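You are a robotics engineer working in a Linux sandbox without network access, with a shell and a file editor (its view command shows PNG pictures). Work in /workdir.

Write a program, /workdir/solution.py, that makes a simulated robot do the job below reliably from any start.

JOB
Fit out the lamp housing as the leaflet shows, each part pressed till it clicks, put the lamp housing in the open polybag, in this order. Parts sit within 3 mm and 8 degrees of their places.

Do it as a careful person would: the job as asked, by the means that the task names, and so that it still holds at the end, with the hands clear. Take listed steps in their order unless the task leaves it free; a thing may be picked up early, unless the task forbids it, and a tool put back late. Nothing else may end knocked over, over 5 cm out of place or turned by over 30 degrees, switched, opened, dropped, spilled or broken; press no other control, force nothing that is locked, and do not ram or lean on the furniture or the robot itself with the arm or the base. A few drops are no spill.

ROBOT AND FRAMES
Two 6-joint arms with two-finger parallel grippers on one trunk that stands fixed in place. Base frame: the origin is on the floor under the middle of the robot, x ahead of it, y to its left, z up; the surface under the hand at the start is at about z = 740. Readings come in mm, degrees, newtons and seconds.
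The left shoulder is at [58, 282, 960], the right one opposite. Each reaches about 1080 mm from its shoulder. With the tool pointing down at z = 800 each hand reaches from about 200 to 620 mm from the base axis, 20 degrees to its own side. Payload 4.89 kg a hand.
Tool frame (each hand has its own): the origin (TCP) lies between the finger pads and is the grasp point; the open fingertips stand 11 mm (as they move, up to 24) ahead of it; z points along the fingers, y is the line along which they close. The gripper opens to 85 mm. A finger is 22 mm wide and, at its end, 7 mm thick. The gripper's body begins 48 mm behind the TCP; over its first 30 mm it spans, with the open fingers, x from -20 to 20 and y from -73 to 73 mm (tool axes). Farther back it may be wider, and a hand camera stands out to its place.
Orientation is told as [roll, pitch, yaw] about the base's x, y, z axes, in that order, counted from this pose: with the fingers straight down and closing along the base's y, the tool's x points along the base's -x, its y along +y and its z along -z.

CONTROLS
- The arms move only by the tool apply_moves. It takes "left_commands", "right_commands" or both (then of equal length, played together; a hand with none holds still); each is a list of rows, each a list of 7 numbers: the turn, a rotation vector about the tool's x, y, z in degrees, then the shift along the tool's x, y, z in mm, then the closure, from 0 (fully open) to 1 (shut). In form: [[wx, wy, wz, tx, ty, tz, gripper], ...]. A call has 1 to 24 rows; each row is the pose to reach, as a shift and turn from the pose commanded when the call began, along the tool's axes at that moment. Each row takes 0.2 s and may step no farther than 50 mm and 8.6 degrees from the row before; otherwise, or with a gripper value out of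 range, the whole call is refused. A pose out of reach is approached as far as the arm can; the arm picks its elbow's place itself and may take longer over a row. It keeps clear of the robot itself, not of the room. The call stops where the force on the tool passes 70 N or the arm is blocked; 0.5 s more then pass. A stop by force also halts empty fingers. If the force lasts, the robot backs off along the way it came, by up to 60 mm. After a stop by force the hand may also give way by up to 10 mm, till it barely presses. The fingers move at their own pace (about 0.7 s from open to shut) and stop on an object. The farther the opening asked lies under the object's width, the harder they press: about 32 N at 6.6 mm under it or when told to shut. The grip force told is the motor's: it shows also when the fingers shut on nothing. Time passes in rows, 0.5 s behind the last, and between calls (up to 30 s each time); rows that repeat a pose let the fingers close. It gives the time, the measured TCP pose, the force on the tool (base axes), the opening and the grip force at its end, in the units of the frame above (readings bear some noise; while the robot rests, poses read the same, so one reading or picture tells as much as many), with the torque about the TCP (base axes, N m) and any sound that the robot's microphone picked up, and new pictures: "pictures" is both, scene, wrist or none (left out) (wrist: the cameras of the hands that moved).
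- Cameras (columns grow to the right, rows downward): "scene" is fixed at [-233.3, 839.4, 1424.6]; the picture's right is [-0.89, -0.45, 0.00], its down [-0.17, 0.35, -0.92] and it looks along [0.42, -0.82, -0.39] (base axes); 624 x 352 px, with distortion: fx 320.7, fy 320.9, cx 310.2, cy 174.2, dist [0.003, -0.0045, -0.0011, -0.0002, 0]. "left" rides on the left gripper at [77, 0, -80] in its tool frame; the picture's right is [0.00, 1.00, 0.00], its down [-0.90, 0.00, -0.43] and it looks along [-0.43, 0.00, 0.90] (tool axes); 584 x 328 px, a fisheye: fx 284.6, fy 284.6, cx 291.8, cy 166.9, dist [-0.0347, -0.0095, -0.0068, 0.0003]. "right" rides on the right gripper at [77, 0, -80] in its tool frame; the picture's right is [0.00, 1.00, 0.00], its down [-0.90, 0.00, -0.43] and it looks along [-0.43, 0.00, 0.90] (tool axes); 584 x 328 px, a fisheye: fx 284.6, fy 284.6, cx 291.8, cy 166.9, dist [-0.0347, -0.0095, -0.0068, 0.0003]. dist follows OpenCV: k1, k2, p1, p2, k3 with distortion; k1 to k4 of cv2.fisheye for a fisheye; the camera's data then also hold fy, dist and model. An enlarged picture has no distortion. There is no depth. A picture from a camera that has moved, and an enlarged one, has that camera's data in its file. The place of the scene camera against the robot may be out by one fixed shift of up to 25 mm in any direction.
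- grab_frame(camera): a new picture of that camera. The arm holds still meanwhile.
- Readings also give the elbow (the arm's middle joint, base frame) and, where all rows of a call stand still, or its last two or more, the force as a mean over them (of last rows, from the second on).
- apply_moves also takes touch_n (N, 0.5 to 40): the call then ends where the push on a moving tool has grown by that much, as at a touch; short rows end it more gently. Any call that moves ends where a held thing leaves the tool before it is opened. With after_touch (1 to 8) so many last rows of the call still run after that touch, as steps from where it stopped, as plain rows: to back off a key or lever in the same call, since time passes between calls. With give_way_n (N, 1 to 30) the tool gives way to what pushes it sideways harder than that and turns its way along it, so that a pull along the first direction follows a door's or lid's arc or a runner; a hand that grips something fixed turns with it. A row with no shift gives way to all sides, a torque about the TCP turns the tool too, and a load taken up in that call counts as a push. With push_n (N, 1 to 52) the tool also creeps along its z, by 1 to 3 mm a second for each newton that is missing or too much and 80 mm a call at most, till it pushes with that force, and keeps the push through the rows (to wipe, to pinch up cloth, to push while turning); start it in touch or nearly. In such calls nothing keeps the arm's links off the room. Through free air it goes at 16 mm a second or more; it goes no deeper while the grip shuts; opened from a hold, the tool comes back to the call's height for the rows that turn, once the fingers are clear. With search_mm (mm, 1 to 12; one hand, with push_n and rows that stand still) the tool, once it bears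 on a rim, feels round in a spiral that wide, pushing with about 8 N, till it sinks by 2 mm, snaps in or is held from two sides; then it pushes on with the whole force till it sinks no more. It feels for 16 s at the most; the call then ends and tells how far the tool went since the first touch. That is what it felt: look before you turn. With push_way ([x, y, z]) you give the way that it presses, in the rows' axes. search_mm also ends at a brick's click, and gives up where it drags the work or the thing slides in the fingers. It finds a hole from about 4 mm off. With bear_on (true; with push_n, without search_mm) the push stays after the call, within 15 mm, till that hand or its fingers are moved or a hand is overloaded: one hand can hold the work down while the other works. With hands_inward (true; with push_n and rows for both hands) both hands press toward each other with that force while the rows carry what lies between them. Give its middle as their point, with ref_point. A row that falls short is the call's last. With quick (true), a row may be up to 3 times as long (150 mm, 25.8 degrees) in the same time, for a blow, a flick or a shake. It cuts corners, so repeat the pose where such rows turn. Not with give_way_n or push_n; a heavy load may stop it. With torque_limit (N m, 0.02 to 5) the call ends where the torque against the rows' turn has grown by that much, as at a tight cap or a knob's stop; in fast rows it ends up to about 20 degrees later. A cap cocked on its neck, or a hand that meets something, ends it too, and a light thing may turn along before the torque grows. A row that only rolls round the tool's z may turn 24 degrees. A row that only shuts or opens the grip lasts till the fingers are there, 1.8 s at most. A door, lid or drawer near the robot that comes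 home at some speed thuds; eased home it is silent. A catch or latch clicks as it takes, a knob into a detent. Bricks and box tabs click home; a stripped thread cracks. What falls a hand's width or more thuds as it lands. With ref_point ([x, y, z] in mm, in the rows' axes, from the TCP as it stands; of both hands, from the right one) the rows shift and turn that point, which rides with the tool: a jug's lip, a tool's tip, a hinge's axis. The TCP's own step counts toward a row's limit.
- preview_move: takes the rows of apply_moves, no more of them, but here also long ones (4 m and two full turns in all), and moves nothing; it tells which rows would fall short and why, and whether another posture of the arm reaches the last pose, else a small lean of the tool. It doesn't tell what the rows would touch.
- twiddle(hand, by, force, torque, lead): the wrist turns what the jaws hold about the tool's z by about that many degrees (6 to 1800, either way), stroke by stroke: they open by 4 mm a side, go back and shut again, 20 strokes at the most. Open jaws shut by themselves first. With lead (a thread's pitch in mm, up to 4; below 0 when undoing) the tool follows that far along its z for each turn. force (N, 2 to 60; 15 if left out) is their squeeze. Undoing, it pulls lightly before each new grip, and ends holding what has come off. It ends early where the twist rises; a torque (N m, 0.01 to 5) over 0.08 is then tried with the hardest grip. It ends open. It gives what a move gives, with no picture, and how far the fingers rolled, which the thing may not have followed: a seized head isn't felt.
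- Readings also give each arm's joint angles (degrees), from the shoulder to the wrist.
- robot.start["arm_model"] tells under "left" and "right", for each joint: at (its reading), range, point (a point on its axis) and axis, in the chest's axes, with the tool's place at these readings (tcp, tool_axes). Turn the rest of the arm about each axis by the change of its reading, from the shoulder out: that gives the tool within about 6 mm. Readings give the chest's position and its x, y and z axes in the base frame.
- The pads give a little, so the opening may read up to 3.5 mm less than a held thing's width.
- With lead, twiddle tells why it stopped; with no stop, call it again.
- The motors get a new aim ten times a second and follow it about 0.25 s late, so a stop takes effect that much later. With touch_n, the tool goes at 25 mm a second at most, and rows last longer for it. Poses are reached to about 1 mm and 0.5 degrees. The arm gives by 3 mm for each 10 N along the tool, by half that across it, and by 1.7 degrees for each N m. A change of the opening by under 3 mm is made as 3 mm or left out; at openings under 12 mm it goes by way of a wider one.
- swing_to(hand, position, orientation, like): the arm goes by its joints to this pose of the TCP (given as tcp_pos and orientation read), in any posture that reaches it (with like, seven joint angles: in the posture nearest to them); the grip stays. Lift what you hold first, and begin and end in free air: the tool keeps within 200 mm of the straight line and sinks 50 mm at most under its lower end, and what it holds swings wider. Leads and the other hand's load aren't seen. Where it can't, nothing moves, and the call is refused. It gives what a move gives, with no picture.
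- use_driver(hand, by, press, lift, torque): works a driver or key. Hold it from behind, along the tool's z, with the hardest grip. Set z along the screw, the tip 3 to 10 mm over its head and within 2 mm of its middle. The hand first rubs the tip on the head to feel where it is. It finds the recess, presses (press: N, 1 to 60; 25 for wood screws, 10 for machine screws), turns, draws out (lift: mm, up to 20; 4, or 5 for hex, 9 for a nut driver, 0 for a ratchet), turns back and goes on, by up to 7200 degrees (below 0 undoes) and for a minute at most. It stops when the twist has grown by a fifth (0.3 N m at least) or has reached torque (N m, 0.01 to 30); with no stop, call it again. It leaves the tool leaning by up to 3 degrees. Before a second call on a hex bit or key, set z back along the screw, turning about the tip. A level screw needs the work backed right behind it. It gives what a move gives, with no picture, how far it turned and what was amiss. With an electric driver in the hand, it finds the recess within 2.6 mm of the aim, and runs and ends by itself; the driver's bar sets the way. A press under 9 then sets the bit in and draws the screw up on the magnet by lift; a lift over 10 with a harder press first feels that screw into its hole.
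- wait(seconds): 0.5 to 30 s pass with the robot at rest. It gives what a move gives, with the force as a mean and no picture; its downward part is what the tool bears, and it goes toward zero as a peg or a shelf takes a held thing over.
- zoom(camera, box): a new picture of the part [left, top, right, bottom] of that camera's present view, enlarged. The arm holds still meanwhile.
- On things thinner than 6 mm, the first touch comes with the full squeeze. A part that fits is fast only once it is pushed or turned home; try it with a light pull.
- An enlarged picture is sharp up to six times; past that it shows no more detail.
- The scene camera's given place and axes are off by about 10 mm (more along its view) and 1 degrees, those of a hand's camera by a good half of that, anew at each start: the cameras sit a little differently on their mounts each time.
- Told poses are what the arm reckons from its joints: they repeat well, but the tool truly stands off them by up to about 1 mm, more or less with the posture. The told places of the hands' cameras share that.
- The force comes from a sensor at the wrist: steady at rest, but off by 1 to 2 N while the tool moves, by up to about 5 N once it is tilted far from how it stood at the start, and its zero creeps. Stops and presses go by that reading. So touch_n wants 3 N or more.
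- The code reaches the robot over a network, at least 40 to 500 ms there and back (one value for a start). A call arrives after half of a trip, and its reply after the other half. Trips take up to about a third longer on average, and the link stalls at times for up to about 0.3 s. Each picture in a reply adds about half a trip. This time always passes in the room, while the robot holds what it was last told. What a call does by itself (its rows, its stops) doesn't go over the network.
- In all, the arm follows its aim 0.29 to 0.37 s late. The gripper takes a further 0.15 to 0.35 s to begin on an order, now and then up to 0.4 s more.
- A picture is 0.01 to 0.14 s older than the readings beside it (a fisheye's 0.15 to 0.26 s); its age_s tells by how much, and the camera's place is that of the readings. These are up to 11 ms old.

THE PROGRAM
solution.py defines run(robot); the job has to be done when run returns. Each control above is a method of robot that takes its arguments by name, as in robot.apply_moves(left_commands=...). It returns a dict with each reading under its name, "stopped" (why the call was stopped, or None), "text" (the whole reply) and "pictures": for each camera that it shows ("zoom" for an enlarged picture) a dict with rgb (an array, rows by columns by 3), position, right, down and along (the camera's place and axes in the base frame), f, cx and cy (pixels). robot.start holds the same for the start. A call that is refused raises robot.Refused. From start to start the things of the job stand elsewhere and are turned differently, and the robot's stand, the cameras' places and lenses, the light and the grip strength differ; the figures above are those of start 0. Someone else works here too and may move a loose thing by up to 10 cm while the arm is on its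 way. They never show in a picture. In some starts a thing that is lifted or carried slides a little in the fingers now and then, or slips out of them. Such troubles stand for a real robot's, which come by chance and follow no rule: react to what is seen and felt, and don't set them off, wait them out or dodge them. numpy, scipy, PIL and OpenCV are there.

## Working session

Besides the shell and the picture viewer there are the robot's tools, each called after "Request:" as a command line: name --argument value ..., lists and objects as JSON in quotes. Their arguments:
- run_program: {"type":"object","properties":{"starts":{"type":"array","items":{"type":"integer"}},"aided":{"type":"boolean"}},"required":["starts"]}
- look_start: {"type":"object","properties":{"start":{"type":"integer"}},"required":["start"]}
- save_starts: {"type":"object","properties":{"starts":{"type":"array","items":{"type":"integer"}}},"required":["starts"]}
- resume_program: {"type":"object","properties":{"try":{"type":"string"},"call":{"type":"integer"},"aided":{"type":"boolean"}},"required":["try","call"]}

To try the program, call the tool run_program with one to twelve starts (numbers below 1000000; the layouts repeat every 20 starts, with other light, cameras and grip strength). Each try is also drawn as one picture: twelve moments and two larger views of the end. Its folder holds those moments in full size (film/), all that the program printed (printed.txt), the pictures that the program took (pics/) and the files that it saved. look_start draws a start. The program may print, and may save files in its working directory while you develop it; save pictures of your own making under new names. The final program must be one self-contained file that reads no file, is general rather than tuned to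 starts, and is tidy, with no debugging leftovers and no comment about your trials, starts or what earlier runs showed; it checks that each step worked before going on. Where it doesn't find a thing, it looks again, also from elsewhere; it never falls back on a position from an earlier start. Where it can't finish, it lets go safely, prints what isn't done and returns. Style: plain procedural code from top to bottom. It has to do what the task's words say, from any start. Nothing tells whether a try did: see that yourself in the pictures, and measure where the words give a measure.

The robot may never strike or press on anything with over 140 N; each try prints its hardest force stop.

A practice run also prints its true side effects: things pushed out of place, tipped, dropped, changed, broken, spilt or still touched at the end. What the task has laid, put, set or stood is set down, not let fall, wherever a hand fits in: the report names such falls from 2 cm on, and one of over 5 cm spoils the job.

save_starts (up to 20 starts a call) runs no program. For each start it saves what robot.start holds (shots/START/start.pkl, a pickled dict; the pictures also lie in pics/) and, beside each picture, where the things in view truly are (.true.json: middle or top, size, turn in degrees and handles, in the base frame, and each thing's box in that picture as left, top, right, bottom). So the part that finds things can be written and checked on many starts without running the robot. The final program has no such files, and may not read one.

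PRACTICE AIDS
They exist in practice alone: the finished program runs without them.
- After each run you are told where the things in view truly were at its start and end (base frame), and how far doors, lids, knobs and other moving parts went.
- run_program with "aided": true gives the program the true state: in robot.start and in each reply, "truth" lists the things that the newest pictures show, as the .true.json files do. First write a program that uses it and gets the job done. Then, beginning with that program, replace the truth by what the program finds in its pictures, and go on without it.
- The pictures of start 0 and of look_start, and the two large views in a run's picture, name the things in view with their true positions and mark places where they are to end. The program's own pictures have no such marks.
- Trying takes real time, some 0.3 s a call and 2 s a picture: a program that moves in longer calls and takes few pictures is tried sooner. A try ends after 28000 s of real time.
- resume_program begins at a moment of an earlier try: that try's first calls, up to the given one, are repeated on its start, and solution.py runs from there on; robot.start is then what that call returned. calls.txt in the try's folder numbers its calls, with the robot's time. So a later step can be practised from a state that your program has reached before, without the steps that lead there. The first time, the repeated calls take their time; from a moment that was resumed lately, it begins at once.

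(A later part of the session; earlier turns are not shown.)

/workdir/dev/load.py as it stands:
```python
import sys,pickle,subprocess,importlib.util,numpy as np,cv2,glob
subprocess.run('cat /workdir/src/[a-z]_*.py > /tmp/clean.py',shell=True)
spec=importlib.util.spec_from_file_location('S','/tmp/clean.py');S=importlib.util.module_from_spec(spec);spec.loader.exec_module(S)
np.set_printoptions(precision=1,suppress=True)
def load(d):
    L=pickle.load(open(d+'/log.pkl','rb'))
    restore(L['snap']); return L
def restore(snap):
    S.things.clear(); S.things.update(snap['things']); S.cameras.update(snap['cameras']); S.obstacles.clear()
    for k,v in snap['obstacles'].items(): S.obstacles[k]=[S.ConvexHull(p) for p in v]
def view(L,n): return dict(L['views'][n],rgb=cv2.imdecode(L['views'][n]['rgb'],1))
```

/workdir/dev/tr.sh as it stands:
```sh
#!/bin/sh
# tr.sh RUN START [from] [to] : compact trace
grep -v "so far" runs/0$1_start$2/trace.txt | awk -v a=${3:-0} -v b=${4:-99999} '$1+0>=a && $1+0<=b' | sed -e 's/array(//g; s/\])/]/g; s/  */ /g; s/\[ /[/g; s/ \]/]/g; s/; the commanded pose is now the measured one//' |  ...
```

```bash
cd /workdir && cat src/k_hands.py src/l_job.py
```

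```text
# ---------------------------------------------------------------- taking, setting down and pressing home

def is_held(hand, width):
    return abs(readings[hand + "_opening"] - width) < 4 and readings[hand + "_opening"] > 1.5


def let_go(robot, hand, opening):
    set_jaws(robot, hand, opening)
    loads.pop(hand, None)
    rise(robot, hand, HOVER)


def side_step(way):
    """The level step that brings the fingers and the part out from under the housing's flange; mostly none."""
    tool, middle = way["pose"] @ way["grip"], things["housing"][:3, 3]
    outward = unit(np.cross(tool[:3, 1], UP))
    outward *= 1 if outward @ (tool[:3, 3] - middle) > 0 else -1
    points = np.vstack([apply(tool, gripper_points(round(way["opening"]))),
                        apply(way["pose"], way["body"])])
    points = points[points[:, 2] < TABLE + 32] - middle
    free = [step for step in range(0, 60, 4) if (norm((points + step * outward)[:, :2], axis=1) > 89).all()]
    return shift(min(free, default=60) * outward)


def take(robot, way):
    """Grips the part and lifts it. Returns whether it is held; the way's grip is then the one really made."""
    hand, goal, known = way["hand"], way["pose"] @ way["grip"], "kind" in way
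    set_jaws(robot, hand, way["opening"])
    aside = side_step(way)
    if go_to(robot, hand, shift(0, 0, HOVER) @ aside @ goal):
        return False
    if known and not still_there(robot, hand, way["kind"], way["pose"]):
        return False
    if not lower(robot, hand, aside @ goal, 14, 3):
        lower(robot, hand, goal, 0)
    missed = (inv(goal) @ tool_pose(hand))[:3, 3]
    if norm(missed) < (2.8 if known else 10):
        set_jaws(robot, hand, 0)
    if "seat" not in way:
        way["width"] = readings[hand + "_opening"]
    if jaws[hand] == 0 and is_held(hand, way["width"]):
        way["grip"] = way["grip"] @ shift(missed[0], 0, missed[2])
        loads[hand] = apply(inv(way["grip"]), way["body"])
    else:
        set_jaws(robot, hand, way["opening"])
    clear = shift(0, 0, max(3, height_over(hand, goal))) @ aside @ goal
    move(robot, hand, clear, shift(0, 0, HOVER) @ clear, stride=12)
    return hand in loads


def set_down(robot, way, pose):
    """Lowers the held part at this pose until it or a finger touches the bench, and lets go."""
    hand, goal = way["hand"], pose @ way["grip"]
    if is_held(hand, way["width"]):
        go_to(robot, hand, shift(0, 0, HOVER) @ goal)
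    if is_held(hand, way["width"]):
        lower(robot, hand, goal, 12, -8)
    let_go(robot, hand, way["opening"] + 4)


def push_of(hand):
    return readings[hand + "_wrist_force"][2]


def clicked():
    return clicks[-1:] == [True]


def feel_seat(robot, way, offset):
    """Sinks toward the seat, aiming this far off, until the part meets something.

    Returns how high over the seat that is, and the force read before.
    """
    hand, top = way["hand"], 23 if way["kind"] == "cover" else 15
    goal = things["housing"] @ shift(offset, 0) @ way["seat"] @ way["grip"]
    move(robot, hand, shift(0, 0, top) @ goal, stride=12, rest=3)
    unloaded = push_of(hand)
    for height in range(top - 2, -4, -2):
        move(robot, hand, shift(0, 0, height) @ goal, rest=2)
        if push_of(hand) - unloaded > 3 or clicked() or not is_held(hand, way["width"]):
            break
    return height_over(hand, goal), unloaded


def press(robot, hand, unloaded, depth):
    """Presses straight down by this depth at most, a little harder each time, until the part clicks; then eases off."""
    down, start = tool_pose(hand)[:3, :3].T @ -UP, tool_pose(hand)
    for _ in range(20):
        if clicked() or push_of(hand) - unloaded > 34 or height_over(hand, start) < -depth:
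            break
        play(robot, hand, [shift(1.5 * down)] * 2)
    play(robot, hand, [shift(-max(0, push_of(hand) - unloaded) / 3.6 * down)] * 2)


def snap_in(robot, way, unloaded, depth):
    """Presses the part till it clicks and opens the fingers; grips and presses it anew if it pops out again."""
    hand = way["hand"]
    for _ in range(3):
        press(robot, hand, unloaded, depth)
        if clicks:
            set_jaws(robot, hand, way["width"] + 9)
        if clicked() or not clicks:
            return
        clicks.clear()
        set_jaws(robot, hand, 0)


def press_home(robot, way):
    """Carries the held part to its seat and presses it in. Returns whether it clicked; if not, it is lifted again."""
    hand, contacts = way["hand"], {}
    go_to(robot, hand, shift(0, 0, 55) @ things["housing"] @ way["seat"] @ way["grip"] @ shift(-40, 0, 0))
    if not is_held(hand, way["width"]) or not look_at_housing(robot, hand):
        return False
    go_to(robot, hand, shift(0, 0, HOVER) @ things["housing"] @ way["seat"] @ way["grip"])
    clicks.clear()
    # A high contact means the rim, or a part that has slid in the fingers: feel around, then take the lowest.
    for offset in ((0, 0), (1, 0), (-1, 0), (0, 1), (0, -1), None):
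        height, unloaded = feel_seat(robot, way, offset or min(contacts, key=contacts.get))
        contacts[offset] = height
        if not is_held(hand, way["width"]):
            break
        if clicked() or height < (3.2 if offset else 12.5):
            snap_in(robot, way, unloaded, height + 3.5)
            break
    if clicked():
        del loads[hand]
    rise(robot, hand, 50)
    return clicked()


# ---------------------------------------------------------------- the job

OVER_RIM = 202  # the height of the TCP over the table at which the housing clears the bag's rim


def spread_out(robot, search, turn_number):
    """Moves something out of the oddest patch of the map, in case the part sought lies against another there."""
    part = oddest_part(search)
    if part:
        hand = nearest_hand(part["middle"])
        look_down(robot, hand, part["middle"])
        search["last"] = part["middle"]
        part = oddest_part(search)
    if part:
        search["spread"].append(part["middle"])
    way = part and plan_spreading(part, turn_number % 3)
    if way and take(robot, way):
        set_down(robot, way, way["goal"])
        look_down(robot, way["hand"], way["goal"][:3, 3])
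    if way:
        look_down(robot, way["hand"], part["middle"])
    search.update(near=None, last=None if turn_number % 3 == 0 else search["last"])


def clear_housing(robot, kind, search, whim):
    """Moves a part that has fallen onto the housing, if there is one, to the bench."""
    places = stray_on_housing(robot, kind)
    if places is None:
        return
    # The fingertips stay above the pockets' rims; a clip may lie lower than these, and the cover over the block.
    floors = {"clip": (-2, 3.5), "cover": (3.5, 15.5)}.get(kind, (3.5,))
    add_obstacle("housing", sum(fitted.values(), HOUSING_CLOSELY), things["housing"])
    ways = (plan_spreading({"name": None, "middle": places.mean(0), "ground": places,
                            "floor": things["housing"][2, 3] + floor}, whim % 3) for floor in floors)
    way = min(filter(None, ways), key=lambda way: round(way["cost"], 1), default=None)
    note("housing", things["housing"])
    if way and take(robot, way):
        set_down(robot, way, way["goal"])
        search.update(near=way["goal"][:3, 3], last=way["goal"][:3, 3], hand=nearest_hand(way["goal"][:3, 3]))


def retake_clip(robot, way):
    """Takes a clip up again if it has dropped into its seat. Returns whether it is held once more."""
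    hand = way["hand"]
    if way["kind"] != "clip" or is_held(hand, way["width"]):
        return False
    let_go(robot, hand, way["opening"])
    if not clip_in_seat(robot, hand, way["seat"]):
        return False
    return take(robot, dict(way, pose=shift(0, 0, 1.5) @ things["housing"] @ way["seat"]))


def fit_part(robot, kind, seats):
    """Fits a part of this kind into one of the free seats and strikes that seat off. Returns whether it is in."""
    search = {"near": None, "last": None, "hand": None, "doubts": [], "spread": [], "surveys": 0}
    misses = failures = setbacks = 0
    for _ in range(40):
        if misses + failures > setbacks:
            setbacks = misses + failures
            clear_housing(robot, kind, search, setbacks)
        part, pose = find_part(robot, kind, search)
        way = part and plan_move(kind, part, pose, seats, search["hand"], failures)
        if way is None:
            misses += 1
            if part:
                search["doubts"].append(part["middle"])
            if misses % 3 == 0:
                spread_out(robot, search, misses // 3)
            continue
        if way["hand"] != search["hand"]:
            search["hand"] = way["hand"]
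            continue
        if not take(robot, way):
            failures += 1
            continue
        wipe_from_map(part)
        if "seat" in way:
            if press_home(robot, way) or (retake_clip(robot, way) and press_home(robot, way)):
                del seats[way["number"]]
                fitted[kind].extend(apply(way["seat"], piece) for piece in SHAPES[kind])
                return True
            failures += 1
            way.update(tipped=np.eye(4), settled=np.eye(4))
            _, way["goal"], way["next hand"] = best_spot(way["hand"], way, seats)
        set_down(robot, way, way["pose"] if way["goal"] is None else way["goal"])
        left_at = np.array([*tool_pose(way["hand"])[:2, 3], TABLE])
        search.update(near=left_at, last=left_at, hand=way["next hand"])
    return False


def lift_housing(robot, hand):
    """Grips the housing's tab and lifts it a little. Returns whether it is held."""
    goal = things["housing"] @ TAB_GRIP
    set_jaws(robot, hand, 16)
    go_to(robot, hand, goal @ shift(0, 0, -HOVER))
    for gap in (20, 0):
        if move(robot, hand, goal @ shift(0, 0, -gap), stride=2.5, touch_n=3.5):
            break
    if norm(tool_pose(hand)[:3, 3] - goal[:3, 3]) > 5:
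        return False
    set_jaws(robot, hand, 0)
    return is_held(hand, TAB_THICKNESS) and not rise(robot, hand, 15)


def stand_housing(robot, hand, place):
    """Carries the housing over the bag's rim and lowers it at this pose. Returns whether it stands there."""
    start = shift(tool_pose(hand)[:3, 3]) @ turn(Y, 180)
    goal = place @ TAB_GRIP
    if not move(robot, hand, raised(start, OVER_RIM), raised(goal, OVER_RIM), stride=18, rest=2):
        lower(robot, hand, goal, 30, -8)
    return is_held(hand, TAB_THICKNESS) and height_over(hand, goal) < 10


def carry_housing(robot, hand):
    """Sets the housing down in the bag, or failing that back on its nest. Returns whether it was set in the bag."""
    arrived = False
    if lift_housing(robot, hand):
        place = shift(things["bag"][:2, 3], TABLE + 40.5)
        arrived = stand_housing(robot, hand, place)
        if not arrived and is_held(hand, TAB_THICKNESS):
            stand_housing(robot, hand, things["nest"])
        note("housing", place if arrived else shift((tool_pose(hand) @ inv(TAB_GRIP))[:2, 3], things["nest"][2, 3]))
    set_jaws(robot, hand, 16)
    move(robot, hand, tool_pose(hand) @ shift(0, 0, -HOVER), stride=12)
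    move(robot, hand, raised(tool_pose(hand), OVER_RIM + 20), stride=20)
    return arrived


def in_bag():
    x, y, z = apply(inv(things["bag"]), things["housing"][:3, 3])
    return max(abs(x), abs(y)) < 32 and z < 50 and angle_between(things["housing"][:3, 2], UP) < 6


def bag_housing(robot):
    """Puts the housing in the bag. Returns whether it is seen to stand there."""
    hand, set_in = nearest_hand(things["bag"][:3, 3]), False
    for attempt in range(8):
        swing = (0, 20, -20)[attempt % 3]
        stands_level = attempt == 0 or set_in
        if not (stands_level and look_at_housing(robot, hand)) and not search_for_housing(robot, hand, swing):
            continue
        likeness, pose = find_bag([look(robot, hand, things["bag"][:3, 3], 240, 430, swing, 88)])
        if likeness > 0.55:
            note("bag", pose)
        if set_in and in_bag():
            return True
        set_in = carry_housing(robot, hand)
    return False


def put_down_anything(robot, hand):
    if jaws[hand] == 0:
        lower(robot, hand, shift(0, 0, TABLE - tool_pose(hand)[2, 3]) @ tool_pose(hand), 0)
        let_go(robot, hand, min(85, readings[hand + "_opening"] + 12))


def run(robot):
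    begin(robot)
    parts = ["clip", "clip", "grommet", "block", "cover", "driver"]
    seats = {kind: dict(enumerate(places)) for kind, places in SEATS.items()}
    fitted.update({kind: [] for kind in SEATS})
    bagged = False
    try:
        if survey(robot):
            while parts and fit_part(robot, parts[0], seats[parts[0]]):
                parts.pop(0)
        bagged = not parts and bag_housing(robot)
    except robot.Refused as refusal:
        print("The robot refused a call:", refusal)
    for hand in HANDS:
        put_down_anything(robot, hand)
        park(robot, hand)
    if not bagged:
        print("Not done:", ", ".join([f"fitting the {kind}" for kind in parts] + ["bagging the housing"]))
```

```bash
cd /workdir && cat src/g_bench.py src/h_parts.py
```

```text
# ---------------------------------------------------------------- the map of the bench

MAP_HALF = np.array([400, 620])
RACK_TOP = (46, 108, 1, lambda x, y: 1.0 * ((abs(x) < 32) & (abs(y) < 75))
            - 1.5 * ((abs(x - 2.5) < 11) & (abs(abs(y) - 86) < 11)))
BAG_RIM = (140, 140, 2, lambda x, y: np.maximum(abs(x), abs(y)) < 115)
LEAFLET_EDGE = (36, 250, 2, lambda x, y: (x > 0) & (abs(y) < 210))


def map_view(image):
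    """An image of the map's size as a view from far above, one pixel to the millimetre."""
    eye = frame(bench["middle"][:3, 3] + 1e6 * UP, X, -UP)
    return {"hand": None, "rgb": image, "told": eye, "f": 1e6, "centre": MAP_HALF[::-1]}


def map_points():
    x, y = plane_points(*MAP_HALF, 1)
    return apply(bench["middle"], np.dstack([x, y, 0 * x]))


def inland(pose):
    """How far the pose lies inside the edges of the bench."""
    row, column = np.clip(np.int32(pose[:2, 3] - bench["middle"][:2, 3] + MAP_HALF), 0, 2 * MAP_HALF)
    return bench["inland"][row, column]


def draw_map(views):
    """Paints the views into the map: each place from its steepest view, and newer views over older ones."""
    points = map_points()
    bench["quality"] *= 0.5
    for view in views:
        pixels, rays = project(view, points), view["told"][:3, 3] - points
        quality = (sample(np.float32(hidden_in(view)), pixels, 1) == 0) * (rays[..., 2] / norm(rays, axis=2)) ** 3
        better = quality > bench["quality"]
        bench["tones"][better], bench["quality"][better] = sample(tones(view), pixels)[better], quality[better]


def new_map(views):
    shape = tuple(2 * MAP_HALF + 1)
    bench.update(middle=shift(things["housing"][:2, 3] + (60, 100), TABLE + 7),
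                 tones=np.zeros((*shape, 3), np.float32), quality=np.zeros(shape, np.float32))
    draw_map(views)


def find_leaflet(views):
    cool, _, light = bench["tones"].transpose(2, 0, 1)
    paper = np.float32(ramp(cool, 0.1, 0.25) * ramp(light, 0.1, 0.4))
    guess = shift(things["housing"][:2, 3] + (200, 60), TABLE)
    likeness, pose = match(map_view(paper), paper, LEAFLET_EDGE, guess, 160, range(-30, 31, 3))
    views = [marked(view, "leaflet") for view in views]
    return likeness, fit_outline(views, LEAFLET, pose, (40, 30, 20, 12, 8, 5, 3), SLIDING)


def find_bag(views):
    view = marked(views[0], "bag")
    guess = shift(view["told"][:2, 3], TABLE + 110)
    likeness, pose = match(view, np.nan_to_num(view["like"], nan=0.5), BAG_RIM, guess, 130, range(-45, 45, 5))
    return likeness, fit_outline([view], BAG, shift(0, 0, -110) @ pose, (10, 6, 4), SLIDING)


def find_rack(views):
    warm = np.clip(-bench["tones"][..., 0], -0.3, 0.25)
    likeness, pose = match(map_view(warm), warm, RACK_TOP, shift(things["housing"][:2, 3] + (0, 200), TABLE), 260,
                           range(-90, 90, 6))
    return likeness, fit_outline([marked(view, "rack") for view in views], BOARD, pose, (5, 3, 2, 2), SLIDING)


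def misfits(sides, colours):
    """For each kind of part, how much a patch with these sides and colours differs from it."""
    orange, light = np.mean(colours[:, 0] < -0.33), np.median(colours[:, 2])
    result = {}
    for kind, usual_light in (("clip", -0.4), ("grommet", -0.6), ("block", 0.4), ("cover", 0), ("driver", 0.8)):
        faces = [np.sort(np.delete(SIZES[kind], axis)) for axis in range(3)]
        shape = min(norm(np.log(np.sort(sides) + 4) - np.log(face + 7)) for face in faces if face[1] > 15)
        result[kind] = shape + 0.5 * abs(light - usual_light) + ((orange > 0.1) != (kind == "block"))
    return result


def note_bare_places():
    """Notes for each place of the map how far bare wood reaches around it, and how far the bench does."""
    cool, green, _ = bench["tones"].transpose(2, 0, 1)
    wood = shrunk((bench["quality"] > 0) & (abs(cool) < 0.12) & (cv2.blur(green, (5, 5)) < 0.035), 7)
    _, labels, stats, _ = cv2.connectedComponentsWithStats(np.uint8(wood))
    bare = np.uint8(np.isin(labels, 1 + np.flatnonzero(stats[1:, cv2.CC_STAT_AREA] > 20000)))
    top = cv2.fillConvexPoly(0 * bare, cv2.convexHull(cv2.findNonZero(bare)), 1)
    bench["space"], bench["inland"] = (cv2.distanceTransform(mask, cv2.DIST_L2, 3) for mask in (bare, top))


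def loose_places():
    """The places of the map that have the colour of a part."""
    cool, _, light = bench["tones"].transpose(2, 0, 1)
    rack, tabs = (grown(silhouette(map_view(cool), pieces, things["rack"]), 11) for pieces in (BOARD, STEEL_TABS))
    loose = (cool > 0.14) | (cool < np.where(rack | (light < 0.1), -0.45, -0.3))
    loose &= (~tabs | grown(shrunk(light < -0.15, 3), 3)) & (bench["inland"] > 0) & (bench["quality"] > 0)
    return shrunk(grown(loose, 4), 4)


def read_map():
    """Lists the patches of the map that may be loose parts, and takes them as obstacles."""
    note_bare_places()
    for part in bench.get("parts", ()):
        del obstacles[part["name"]]
    bench["parts"], loose, places = [], np.uint8(loose_places()), map_points()
    for line in cv2.findContours(loose, cv2.RETR_EXTERNAL, cv2.CHAIN_APPROX_SIMPLE)[0]:
        area = cv2.contourArea(line)
        if area < 45:
            continue
        inside = cv2.drawContours(0 * loose, [line], 0, 1, -1) > 0
        ground = places[inside] * (1, 1, 0) + (0, 0, TABLE)
        middle, sides, _ = cv2.minAreaRect(np.float32(ground[:, :2]))
        within_reach = min(norm(middle - arm_base(hand)[:2]) for hand in HANDS) < 960
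        if within_reach and min(sides) > 4 and max(sides) < 150 and area > 0.25 * np.prod(sides):
            floor = TABLE + 8 * (abs(apply(inv(things["rack"]), [*middle, TABLE])[:2]) < (34, 77)).all()
            part = {"name": f"part {len(bench['parts'])}", "middle": np.array([*middle, floor + 7]), "floor": floor,
                    "inside": inside, "ground": ground, "misfits": misfits(sides, bench["tones"][inside]),
                    "ragged": cv2.contourArea(cv2.convexHull(line)) / area - 1,
                    "crowded": max(sides) > 75 or gap_to_obstacles(ground + 4 * UP, ["table"]).min() < 6}
            top = ground + (floor - TABLE + (23 if area > 900 else 18)) * UP
            add_obstacle(part["name"], [np.vstack([ground, top])], np.eye(4))
            bench["parts"].append(part)


def wipe_from_map(part):
    bench["tones"][grown(part["inside"], 9)] = 0
    read_map()


# ---------------------------------------------------------------- the exact pose of a loose part

def top_of(pose):
    """The axis of a part that points up most nearly, in its own frame."""
    axis = np.argmax(abs(pose[2, :3]))
    return np.sign(pose[2, axis]) * np.eye(3)[axis]


def levelled(pose, top=None):
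    """The pose, turned by the least that points this axis of the part up; by default the one most nearly up."""
    top = pose[:3, :3] @ (top_of(pose) if top is None else top)
    upright = turn(np.cross(top, UP) + 1e-12, angle_between(top, UP))
    return shift(pose[:3, 3]) @ upright @ shift(-pose[:3, 3]) @ pose


def resting(kind, pose):
    """The nearest pose in which the part can rest on level ground."""
    tops = [top_of(pose)]
    if kind == "clip" and tops[0] @ UP == -1:
        tops = [unit((0.05, 0, -1)), unit((-0.19, 0, -1))]
    if kind == "grommet":
        tops = [apply(turn(Y, tilt), UP) for tilt in GROMMET_TILTS]
    return levelled(pose, max(tops, key=lambda top: top @ pose[2, :3]))


def set_on(floor, kind, pose):
    return shift(0, 0, floor - apply(pose, np.vstack(SHAPES[kind]))[:, 2].min()) @ pose


def ways_to_lie(kind):
    if kind == "clip":
        return [turn(UP, swing) @ turn(X, roll) for roll in (90, 270, 0, 180) for swing in range(0, 360, 30)]
    if kind == "grommet":
        return [turn(UP, swing) @ turn(Y, -tilt) for tilt in GROMMET_TILTS
                for swing in (range(0, 360, 40) if tilt % 180 else (0,))]
    return [turn(UP, swing) @ rest for rest in (np.eye(4), turn(X, 90), turn(Y, 90)) for swing in range(0, 180, 30)]


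def top_face(kind, view, pose):
    """The tones on the top face of a box at this pose, without its rounded border."""
    length, width, height = SIZES[kind]
    return flatten(view, tones(view), pose @ shift(0, 0, height / 2), length / 2 - 1.5, width / 2 - 1.5, 0.5)


def pattern_on(kind, face):
    """Over 1 if the face shows the driver's blue stripe, the block's light strips or the cover's hollow."""
    cool, _, light = face.transpose(2, 0, 1)
    if kind == "driver":
        return np.ptp(cool.mean(0)) / 0.35
    if kind == "block":
        return np.ptp(np.percentile(cool[4:-4, 4:-4], (15, 85))) / 0.4
    return np.ptp(np.percentile(light[3:-3, 3:-3], (3, 97))) / 0.45


def right_way_round(kind, views, pose):
    """Tells apart the poses of a box that have one outline, by what the best seen of its broad faces shows."""
    view, pose = max(product(views, (pose, pose @ turn(X, 180))),
                     key=lambda pair: unit(pair[0]["told"][:3, 3] - pose[:3, 3]) @ pair[1][:3, 2])
    face = top_face(kind, view, pose)
    if (pattern_on(kind, face) > 1) == (kind == "cover"):
        return pose @ turn(X, 180)
    stripe_behind = kind == "driver" and np.argmax(face[..., 0].mean(0)) > face.shape[1] / 2
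    return pose @ turn(UP, 180 * stripe_behind)


def settled_fit(kind, views, part, guess):
    """The exact fit near the guess as (merit, agreement, pose); one that rests on the floor has more merit."""
    pieces = SHAPES[kind]
    loose = fit_outline(views, pieces, guess, (3, 2, 2, 1, 1, 0.7, 0.7))
    if kind == "grommet":
        loose = loose @ turn(UP, heading(loose[2, :3]))
    rest = fit_outline(views, pieces, set_on(part["floor"], kind, resting(kind, loose)), (2, 1, 0.7, 0.7), SLIDING)
    sunk = (set_on(TABLE, kind, loose) - loose)[2, 3] > 2
    fits = [(0.03 if part["crowded"] else 0.1, rest)] + [(0, loose)] * (not sunk)
    scores = [agreement(views, pieces, pose) for _, pose in fits]
    return max(((score + bonus, score, pose) for score, (bonus, pose) in zip(scores, fits)), key=lambda fit: fit[0])


def find_pose(kind, views, part):
    """The pose of the part that best explains the views, and how well it does."""
    pieces, free = SHAPES[kind], FREE if kind == "clip" else SLIDING
    guesses = [set_on(part["floor"], kind, shift(part["middle"]) @ lie) for lie in ways_to_lie(kind)]
    guesses = [fit_outline(views, pieces, guess, (7, 6, 5, 4, 2), free) for guess in guesses]
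    guesses.sort(key=lambda guess: -agreement(views, pieces, guess))
    _, score, pose = max((settled_fit(kind, views, part, guess) for guess in guesses[:6]), key=lambda fit: fit[0])
    return score, pose if kind in ("clip", "grommet") else right_way_round(kind, views, pose)
```

```bash
cd /workdir && W=170 sh dev/tr.sh 51 172 | head -90
```

```text
 33.1 bag 0.84 [558.7 -248.5] -1 view 1
 96.8 bag 0.84 [561.8 -237.1] -1 view 1
 96.8 survey True {'housing': ([561.0, 51.0], 0), 'nest': ([561.0, 51.0], 0), 'leaflet': ([758.0, 154.0], 6), 'bag': ([562.0, -237.0], -1), 'rack': ([461.0, 292.0], 1)} [
 127.4 pose clip left 0.88 ([716.2, 442.4, 746.9], [-0., 100., 0.], -39) views [19, 20, 21] call 50
 127.4 plan left cost 4.0 close x tilt 0 open +10 roll 50 to [671. 381.] next left
 148.1 take o 40.6 grip N 34.6 missed [-0.3 0. 0.1] call 58
 150.6 ! left [692.7 413.7 804.1] F [-0.2, 0.3, -0.6] o 0.0 ['stopped in row 6 (left hand): the held thing left the tool']
 169.2 pose clip left 0.86 ([768.8, 374.1, 744.1], [0., -0., 100.], 171) views [24, 25, 26] call 69
 169.2 NO PLAN
 177.4 housing True [1.9 -0.1] -0.0 views [27, 28]
 180.4 deck clear view 29
 189.8 housing True [-0.2 -0.1] -0.0 views [31, 32]
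 192.8 deck clear view 33
 210.4 pose clip left 0.90 ([373.6, 307.1, 746.9], [0., 100., 0.], -134) views [35, 36, 37] call 89
 210.4 plan left cost 4.0 close x tilt 0 open +10 roll 50 to [671. 381.] next left
 234.2 take o 40.6 grip N 34.9 missed [-0.3 0. 0.7] call 97
 237.4 ! left [494.2 343.1 820.] F [-0.1, -0.1, -0.4] o 0.0 ['stopped in row 9 (left hand): the held thing left the tool']
 258.0 pose clip left 0.93 ([450. , 311.6, 752.1], [0., 0., 100.], 143) views [40, 41, 42] call 108
 258.0 plan left cost 13.8 close y tilt 0 open +10 roll 0 to [696. -19.] next left
 279.0 take o 13.7 grip N 34.9 missed [-0.1 0. 0.1] call 116
 [-0. -0.2 -0.2] 
 327.2 pose clip left 0.90 ([697.1, -19.5, 744.1], [0., -0., 100.], 173) views [45, 46, 47] call 132
 327.2 plan left cost 0.0 close y tilt 24 open +10 SEAT 0
 348.8 take o 13.7 grip N 35.1 missed [-0.3 0. -0.5] call 140
 359.2 housing True [0.2 0.1] -0.0 views [49, 50]
 [0.1 -0.1 4.6] 5N [0.7 0.1 0.8] 6N
 397.8 ! left [564.6 143.8 811.3] F [-2.4, -2.9, 15.4] o 13.7 ['heard: snap']
 399.3 press [0.9 -0.3 -1.] F [0.6, -2.6, 4.7]
 419.3 pose clip left 0.90 ([767.5, 373.8, 747.6], [-10., -4., 99.], 170) views [52, 53, 54] call 176
 419.3 NO PLAN
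 427.7 housing True [0.9 0.6] -0.7 views [55, 56]
 430.7 deck clear view 57
 444.7 pose clip left 0.91 ([767.8, 373.7, 747.1], [-11., -1., 99.], 170) views [59, 60, 61] call 189
 444.7 NO PLAN
 453.2 housing True [0.4 0.3] -0.0 views [62, 63]
 456.3 deck clear view 64
 480.3 pose clip left 0.90 ([767.8, 373.7, 747.3], [-11., 0., 99.], 169) views [66, 67, 68] call 204
 480.3 NO PLAN
 486.3 SPREAD [768. 378.] view 69 None
 493.0 housing True [-0.3 -0.] 0.0 views [70, 71]
 496.0 deck clear view 72
 504.8 housing True [-3.3 1.7] -0.2 views [74]
 514.6 deck clear view 75
 518.0 housing True [2.4 -1.4] 0.1 views [77]
 522.4 deck clear view 78
 541.1 SPREAD [769. 377.] view 80 left width 42 cost 0.38 at [767. 391.] to [696. -44.]
 545.9 RISK 20 left [751. 376. 953.] [601. 376. 953.] [767. 391. 808.] room 6 at 45/46 reach 191 cpu 1.0
 567.1 TAKE FAILED o 51.9 grip N 0.1 missed [-0. 0. -0.] call 237
 567.1 RISK 24 left [766. 390. 811.] [616. 390. 820.] [753. 375. 953.] room 6 at 0/46 reach 181 cpu 0.4
 578.8 housing True [0.9 -0.2] 0.1 views [82, 83]
 581.8 deck clear view 84
 598.4 pose clip left 0.47 ([559.1, 215.4, 743.3], [-19., -0., -98.], 42) views [86, 87, 88] call 252
 606.0 housing True [-0. -0.4] 0.0 views [89, 90]
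 609.0 deck clear view 91
 612.4 housing True [-1.2 0.5] -0.1 views [93]
 616.8 deck clear view 94
 653.4 NO VIEWPOINT ('left', [635.1, 50.3, 747.], 220, 0, 56, True)
 661.5 SPREAD [557. 216.] view 104 left width 19 cost -0.79 at [551. 216.] to [696. 6.]
 679.0 take o 17.9 grip N 34.7 missed [0. 0. 0.] call 291
 [-0.1 0.2 0.1] 
 701.8 housing True [0.3 0.] 0.0 views [107]
 706.3 deck clear view 108
 722.4 pose clip left 0.52 ([694.1, 9.2, 759.5], [-100., -0., -0.], 160) views [110, 111, 112] call 311
 730.3 housing True [1. -0.3] 0.1 views [113, 114]
 733.3 deck clear view 115
 750.8 pose clip left 0.47 ([696.1, 9.7, 743.3], [-19., -0., -98.], 87) views [117, 118, 119] call 324
 759.9 housing True [-0. -0.4] -0.0 views [120, 121]
 762.8 deck clear view 122
 768.9 SPREAD [696. 7.] view 124 left width 19 cost -0.79 at [700. 6.] to [696. -69.]
 791.4 take o 17.6 grip N 34.8 missed [-0.3 0. 0.6] call 341
 [0.2 -0.2 0.4] 
 817.2 housing True [0. 0.3] 0.0 views [127, 128]
 820.3 deck clear view 129
 843.2 pose clip right 0.54 ([693.4, -68.3, 759.5], [-100., -0., -0.], 170) views [131, 132, 133] call 364
 843.2 housing True [-3.3 1.5] -0.2 views [134]
 855.3 deck clear view 135
 877.2 pose clip right 0.50 ([697.8, -70. , 744.1], [-0., 0., 100.], 4) views [137, 138, 139] call 377
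 877.2 housing True [-0.4 0.2] -0.1 views [140]
 890.4 deck clear view 141
 902.5 SPREAD [695. -70.] view 143 right width 19 cost -0.74 at [693. -66.] to [696. 6.]
 922.6 take o 17.6 grip N 34.7 missed [0.5 0. 0.1] call 393
 [0.1 0.1 -0.4] 
 942.1 housing True [-0.1 0.1] 0.1 views [146]
 952.5 deck clear view 147
 961.1 housing True [3.9 -1.9] 0.1 views [149, 150]
 964.0 deck clear view 151
 978.1 housing True [-0.3 -0.1] 0.0 views [153, 154]
 981.1 deck clear view 155
 999.8 pose clip left 0.51 ([623.9, 324.3, 743.3], [-19., 0., -98.], -146) views [157, 158, 159] call 428
1008.7 SPREAD [700. 8.] view 160 left width 19 cost -0.81 at [695. 8.] to [696. 106.]
```

```bash
cd /workdir && python3 dev/t25.py 51:172:52 2>&1 | tail -8; cat dev/t26.py; python3 dev/t26.py 4 0.6 51:172:24,25,26,69,80,52,53,54; ls runs/051_start172 runs/051_start172/film | head -40
```

```text
51:172:52 clip part 1 [767.53 373.77 747.59] housing [563.3   50.48]
274 [('-6.9', 'leaflet', '36', '22.0', 'left'), ('-7.0', 'leaflet', '36', '20.0', 'left'), ('-8.0', 'leaflet', '11', '20.0', 'left')]
plan None 1.010585069656372
Traceback (most recent call last):
  File "/workdir/dev/t25.py", line 34, in <module>
    w=plan_move(kind,part,P,dict(enumerate(SEATS[kind])),'left',0); Q=set_on(740,kind,w['goal']@inv(w['tipped'])@w['settled']); del obstacles[part['name']]
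                                                                                      ~^^^^^^^^
TypeError: 'NoneType' object is not subscriptable
# show views: t26.py cols scale RUN:START:v,v,v
import sys
args=sys.argv[1:]; sys.argv=sys.argv[:1]
exec(open('dev/ev.py').read().split('def crop')[0])
ims=[]
for a in args[2:]:
    r,s,ns=a.split(':'); L=getlog(int(r),s)
    ims+=[label(bgr(view(L,int(n))),f'{s}/{n}') for n in ns.split(',')]
montage(ims,int(args[0]),float(args[1]))
runs/051_start172:
calls.txt
film
film.png
log.pkl
pics
printed.txt
solution.py
trace.txt

runs/051_start172/film:
00_0s.png
01_55s.png
02_109s.png
03_185s.png
04_296s.png
05_416s.png
06_646s.png
07_851s.png
08_1053s.png
09_1303s.png
10_1524s.png
11_1787s.png
```

View /workdir/v/m.png

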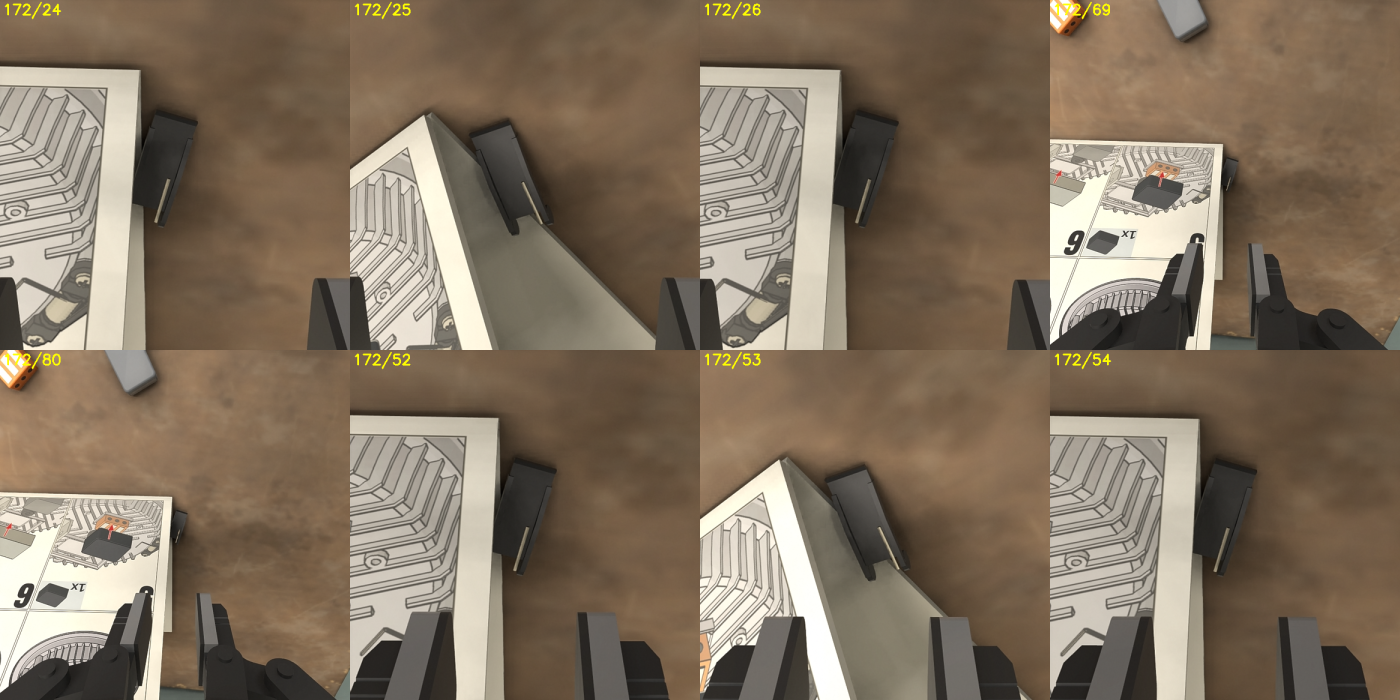

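```bash
cd /workdir && python3 - <<'E'
import sys; sys.path.insert(0,'dev')
from load import *
L=load('runs/051_start172')
ims=[view(L,n)['rgb'] for n in (25,53,67,81)]
print([ (v['told'][:3,3]) for v in [view(L,n) for n in (25,53,67,81)]])
cv2.imwrite('v/m.png',np.vstack([np.hstack(ims[:2]),np.hstack(ims[2:])]) if all(i.shape==ims[0].shape for i in ims) else np.hstack(ims[:2]))
E
grep -i -E "leaflet|clip" runs/051_start172/printed.txt | head; cat shots/12/pics/*scene*.true.json 2>/dev/null | python3 -c "
import json,sys
d=json.load(sys.stdin)
for t in (d if isinstance(d,list) else d.get('things',d)): print(t)" | cut -c1-250
```

```text
[array([660.7, 446.5, 933.5]), array([663.2, 445.3, 933.1]), array([643.7, 361.7, 933.4]), array([ 677.3,  366.3, 1032.6])]
Not done: fitting the clip, fitting the grommet, fitting the block, fitting the cover, fitting the driver, bagging the housing
{'name': 'spring clip', 'centre': [716.0, 443.0, 747.0], 'size': [26.0, 14.0, 31.0], 'yaw': -87.0, 'tilt': 90, 'foot_top_z': [740.0, 754.0], 'box': [88, 274, 94, 285]}
{'name': 'spring clip', 'centre': [374.0, 306.0, 747.0], 'size': [26.0, 14.0, 31.0], 'yaw': 178.0, 'tilt': 90, 'foot_top_z': [740.0, 754.0], 'box': [215, 269, 228, 277]}
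{'name': 'cable grommet', 'centre': [554.0, 214.0, 749.0], 'size': [18.0, 18.0, 18.0], 'yaw': 139.0, 'tilt': 0, 'foot_top_z': [740.0, 759.0], 'box': [180, 247, 187, 253]}
{'name': 'terminal block', 'centre': [636.0, 207.0, 748.0], 'size': [30.0, 20.0, 16.0], 'yaw': 136.0, 'tilt': 0, 'foot_top_z': [740.0, 756.0], 'box': [158, 242, 166, 251]}
{'name': 'terminal cover', 'centre': [617.0, 313.0, 751.0], 'size': [42.0, 32.0, 22.0], 'yaw': -146.0, 'tilt': 0, 'foot_top_z': [740.0, 762.0], 'box': [140, 255, 156, 268]}
{'name': 'lamp driver', 'centre': [558.0, 463.0, 751.0], 'size': [66.0, 32.0, 22.0], 'yaw': 95.0, 'tilt': 0, 'foot_top_z': [740.0, 762.0], 'box': [122, 281, 146, 301]}
{'name': 'lamp housing', 'centre': [562.0, 50.0, 802.0], 'size': [172.0, 172.0, 64.0], 'yaw': -90.0, 'tilt': 0, 'foot_top_z': [770.0, 834.0], 'handles': [[562.0, 10.0, 824.0]], 'box': [180, 202, 231, 234]}
{'name': 'open polybag', 'centre': [562.0, -240.0, 779.0], 'corners': [[677.0, -355.0, 740.0], [677.0, -125.0, 740.0], [447.0, -125.0, 795.0], [447.0, -355.0, 740.0]], 'top_z': 850.0, 'box': [199, 167, 276, 216]}
{'name': 'leaflet', 'centre': [852.0, 165.0, 873.0], 'size': [420.0, 193.0, 265.0], 'yaw': -84.0, 'tilt': 0, 'foot_top_z': [740.0, 1005.0], 'box': [44, 145, 168, 267]}
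```

View /workdir/v/m.png

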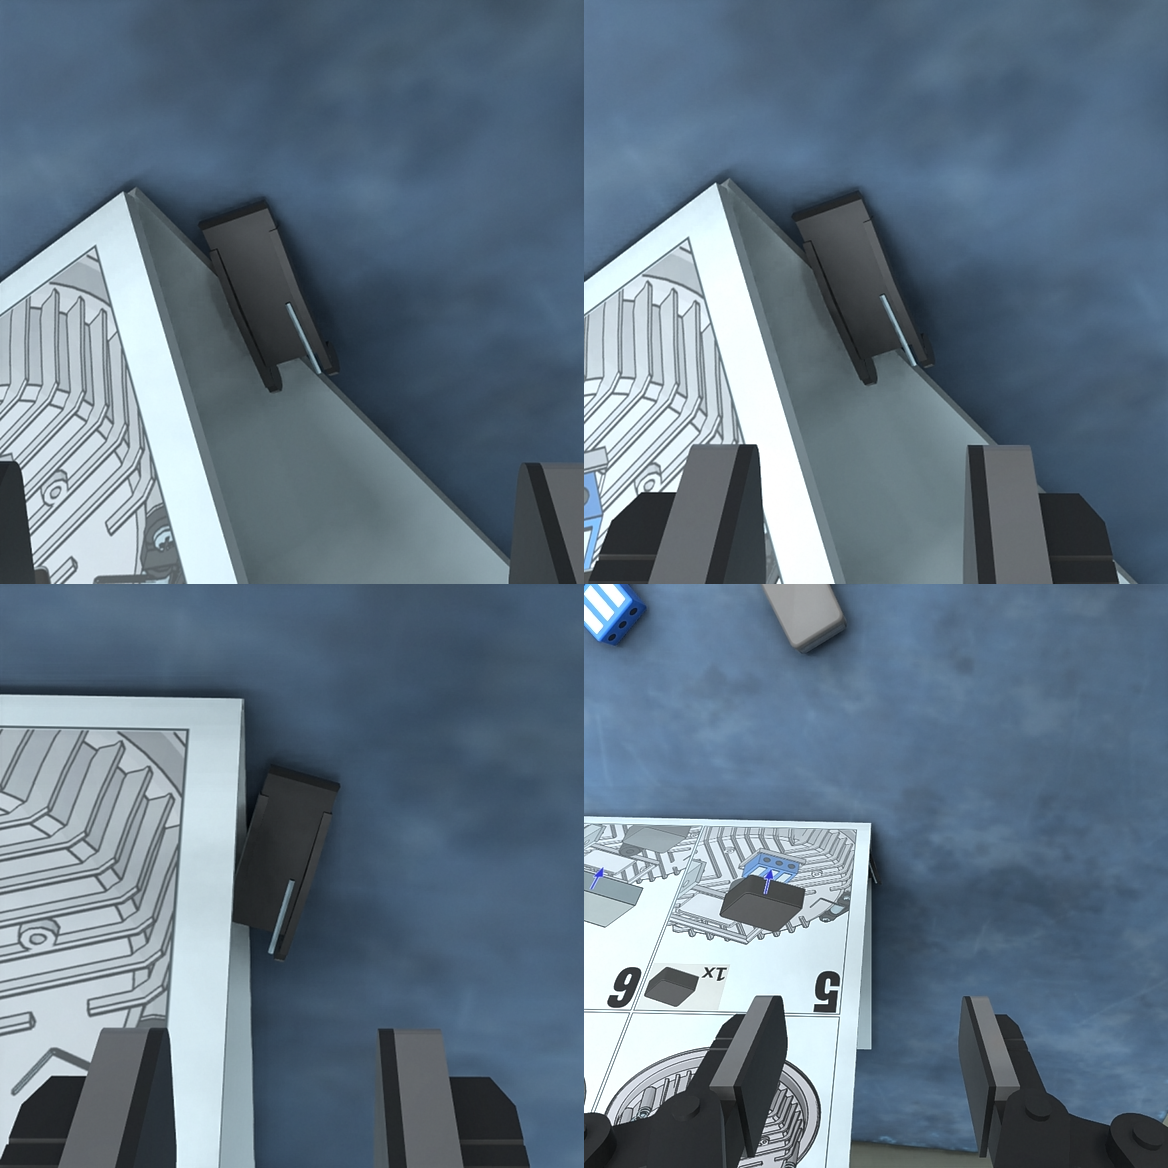

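```bash
cd /workdir && W=190 sh dev/tr.sh 51 171 | grep -v -E "housing True|deck clear" | head -70; W=190 sh dev/tr.sh 51 178 | grep -B3 -A6 "TAKE FAILED"
```

```text
 27.2 bag 0.85 [713.1 -187.] 0 view 1
 84.0 bag 0.84 [717.7 -187.2] -1 view 1
 84.0 survey True {'housing': ([711.0, 100.0], 0), 'nest': ([711.0, 100.0], 0), 'leaflet': ([853.0, 195.0], -2), 'bag': ([718.0, -187.0], -1), 'rack': ([611.0, 341.0], 0)} [('grommet', [749.
 110.7 pose clip left 0.88 ([562.5, 389.6, 743.3], [-19., 0., -98.], -83) views [19, 20, 21] call 50
 110.7 plan left cost 6.3 close y tilt 34 open +5 roll 108 to [671. 480.] next left
 [0.2 -0.3 5.8] 
 130.7 TAKE FAILED o 18.8 grip N 0.0 missed [0. 0. 0.] call 58
 152.0 pose clip left 0.88 ([562.6, 389.2, 743.3], [-19., 0., -98.], -83) views [27, 28, 29] call 71
 152.0 plan left cost 6.9 close y tilt 34 open +5 roll 108 to [671. 480.] next left
 [-0.2 -0.1 5.6] 
 171.1 TAKE FAILED o 18.8 grip N 0.0 missed [0. 0. 0.] call 79
 192.5 pose clip left 0.88 ([562.6, 389.7, 743.3], [-19., -0., -98.], -83) views [35, 36, 37] call 92
 192.5 plan left cost 7.7 close y tilt 42 open +5 roll 108 to [671. 480.] next left
 [0.1 0.5 6.4] 
 211.2 TAKE FAILED o 18.8 grip N 0.0 missed [-0. 0. 0.] call 100
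 233.2 pose clip left 0.88 ([562.4, 389.5, 743.3], [-19., -0., -98.], -83) views [43, 44, 45] call 113
 233.2 plan left cost 8.4 close y tilt 34 open +5 roll 108 to [671. 480.] next left
 [0.2 0.1 5.4] 
 251.9 TAKE FAILED o 18.8 grip N 0.0 missed [0. 0. 0.] call 121
 273.4 pose clip left 0.89 ([562.6, 389. , 743.3], [-19., 0., -98.], -83) views [51, 52, 53] call 134
 273.4 plan left cost 7.1 close y tilt 34 open +5 roll 108 to [671. 480.] next left
 [0.4 -0.1 6.] 
 292.7 TAKE FAILED o 18.8 grip N 0.1 missed [0. 0. 0.] call 142
 313.9 pose clip left 0.88 ([562.6, 389.4, 743.3], [-19., -0., -98.], -83) views [59, 60, 61] call 155
 313.9 plan left cost 7.5 close y tilt 34 open +5 roll 108 to [671. 480.] next left
 [-0.4 0. 5.6] 
 333.0 TAKE FAILED o 18.8 grip N 0.0 missed [0. 0. 0.] call 163
 354.5 pose clip left 0.87 ([562.6, 389.1, 743.3], [-19., 0., -98.], -83) views [67, 68, 69] call 176
 354.5 plan left cost 6.7 close y tilt 34 open +5 roll 108 to [671. 480.] next left
 [-0.4 0. 5.3] 
 373.6 TAKE FAILED o 18.8 grip N 0.2 missed [0. 0. 0.] call 184
 395.1 pose clip left 0.89 ([562.5, 389.1, 743.3], [-19., -0., -98.], -83) views [75, 76, 77] call 197
 395.1 plan left cost 7.3 close y tilt 42 open +5 roll 108 to [671. 480.] next left
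 416.3 take o 13.6 grip N 34.8 missed [-0.6 0. -0.2] call 206
 [-0.2 -0. 0.6] 
 447.1 pose clip left 0.93 ([674.3, 468.2, 744.1], [0., 0., 100.], 98) views [80, 81, 82] call 219
 447.1 plan left cost 2.0 close y tilt 24 open +5 SEAT 0
 468.6 take o 13.6 grip N 34.9 missed [-0.2 -0. -0.1] call 228
 [-0. 0.1 3.1] 4N
 492.4 ! left [712.8 195. 813.7] F [-1.7, 1.0, 18.3] o 13.6 ['heard: snap']
 493.5 press [0.1 0.4 1.9] F [0.6, 2.9, 6.5]
 513.3 pose clip left 0.92 ([712.6, 401.7, 746.9], [0., 100., -0.], 62) views [86, 87, 88] call 255
 513.3 plan left cost 4.0 close x tilt 0 open +10 roll 50 to [671. 480.] next left
 533.0 take o 40.4 grip N 35.1 missed [-0. 0. -0.] call 263
 [0.6 0.1 1.1] 
 562.1 pose clip left 0.91 ([669.1, 483.1, 744.1], [-0., 0., 100.], 66) views [91, 92, 93] call 276
 562.1 plan left cost 0.0 close y tilt 23 open +10 SEAT 1
 578.9 take o 13.6 grip N 34.9 missed [0.1 0. -0.1] call 284
 [0.1 -0.1 9.2] 4N [1.1 0.3 9.] 6N [-1. -0.1 9.1] 5N [0.5 0.8 9.4] 4N [0.4 -0.9 8.9] 7N [-0.3 -1.4 9.] 6N
 647.9 ! left [711.9 6.3 813.8] F [-2.1, 0.0, 18.3] o 13.6 ['heard: snap']
 649.0 press [0.3 -1.6 1.9] F [-2.2, -1.0, 9.4]
 670.0 pose grommet left 0.94 ([747. , 320. , 749.3], [0., -0., 100.], -51) views [98, 99, 100] call 339
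 670.0 plan left cost 0.0 close x tilt 0 open +10 SEAT 0
 692.3 take o 18.0 grip N 34.3 missed [-0.2 0. 0.2] call 348
 [0.3 -0.1 1.] 3N
 725.2 ! left [713.3 101.5 835.4] F [-5.4, 2.2, 23.5] o 17.6 ['heard: snap']
 726.4 press [0.5 -0.2 -0.5] F [-2.2, 0.8, 11.4]
 745.0 pose block left 0.97 ([544. , 447.9, 748.], [-0., 0., 100.], -28) views [104, 105, 106] call 379
 745.0 plan left cost 0.0 close x tilt 0 open +10 SEAT 0
 765.9 take o 30.0 grip N 34.5 missed [0.1 0. -0.3] call 388
 [-0. -0.4 3.8] 8N [1.1 -0.1 4.3] 4N [-0.9 -0.1 1.3] 3N
 811.5 ! left [679. 102.7 840.8] F [-0.8, 1.7, 17.5] o 30.0 ['heard: snap']
 812.7 press [-0.6 -0.2 0.1] F [0.9, -1.6, 8.2]
 830.4 pose cover left 0.97 ([724.7, 259.3, 751.], [-0., 0., 100.], 14) views [110, 111, 112] call 430
 830.4 plan left cost 0.0 close x tilt 0 open +10 SEAT 0
 848.9 take o 41.6 grip N 33.9 missed [0.4 0. 0.1] call 438
 [-0. -0.1 1.2] 8N
 879.6 ! left [678.8 103.3 840.2] F [-4.6, 2.5, 21.4] o 41.6 ['heard: snap']
 880.8 press [-0.3 -0. 0.2] F [-3.7, 0.4, 10.7]
 899.8 pose driver left 0.98 ([763.3, 523.5, 751.], [-0., -0., 100.], -27) views [116, 117, 118] call 470
 256.8 deck clear view 36
 276.4 pose clip left 0.88 ([545.4, 285.3, 743.9], [-12., -22., -97.], -67) views [38, 39, 40] call 126
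 276.4 plan left cost 15.5 close y tilt 22 open +10 roll 0 to [696. 231.] next left
 297.3 TAKE FAILED o 24.0 grip N 0.1 missed [-0. 0. 0.] call 135
 306.4 housing True [-0.1 0.1] -0.1 views [42, 43]
 309.0 deck clear view 44
 328.6 pose clip left 0.87 ([548.9, 286.8, 744.6], [5., 0., -100.], -85) views [46, 47, 48] call 150
 328.6 plan left cost 4.8 close y tilt 64 open +10 roll 108 to [746. 181.] next right
 347.8 take o 14.0 grip N 39.5 missed [-0. 0. -0.] call 158
 [0.2 -0.1 -0.6] 
```

```bash
cd /workdir && python3 dev/t26.py 4 0.6 51:171:19,20,21,22,75,76,77,78; grep -n "call 58" -B12 -A2 runs/051_start171/trace.txt | cut -c1-220 | tail -8; sed -n 55,60p runs/051_start171/calls.txt | cut -c1-300
```

```text
2-  84.0 bag 0.84 [ 717.7 -187.2] -1 view 1
3-  84.0 survey True {'housing': ([711.0, 100.0], 0), 'nest': ([711.0, 100.0], 0), 'leaflet': ([853.0, 195.0], -2), 'bag': ([718.0, -187.0], -1), 'rack': ([611.0, 341.0], 0)} [('grommet', [749.0, 322.0]), ('driver', [766
4- 110.7 pose clip left 0.88 (array([562.5, 389.6, 743.3]), array([-19.,   0., -98.]), -83) views [19, 20, 21] call 50
5- 110.7 plan left cost 6.3 close y tilt 34 open +5 roll 108 to [671. 480.] next left
6- 127.6    lower [ 0.2 -0.3  5.8] F [1.3, -0.9, 0.2] touch
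7: 130.7 TAKE FAILED o 18.8 grip N 0.0 missed [0. 0. 0.] call 58
8- 135.1 housing True [0.9 0.5] -0.3 views [23, 24]
9- 137.3 deck clear view 25
55 125.8 s apply_moves
56 127.6 s apply_moves
57 128.7 s apply_moves
58 130.7 s apply_moves
59 130.8 s zoom
60 135.1 s apply_moves
```

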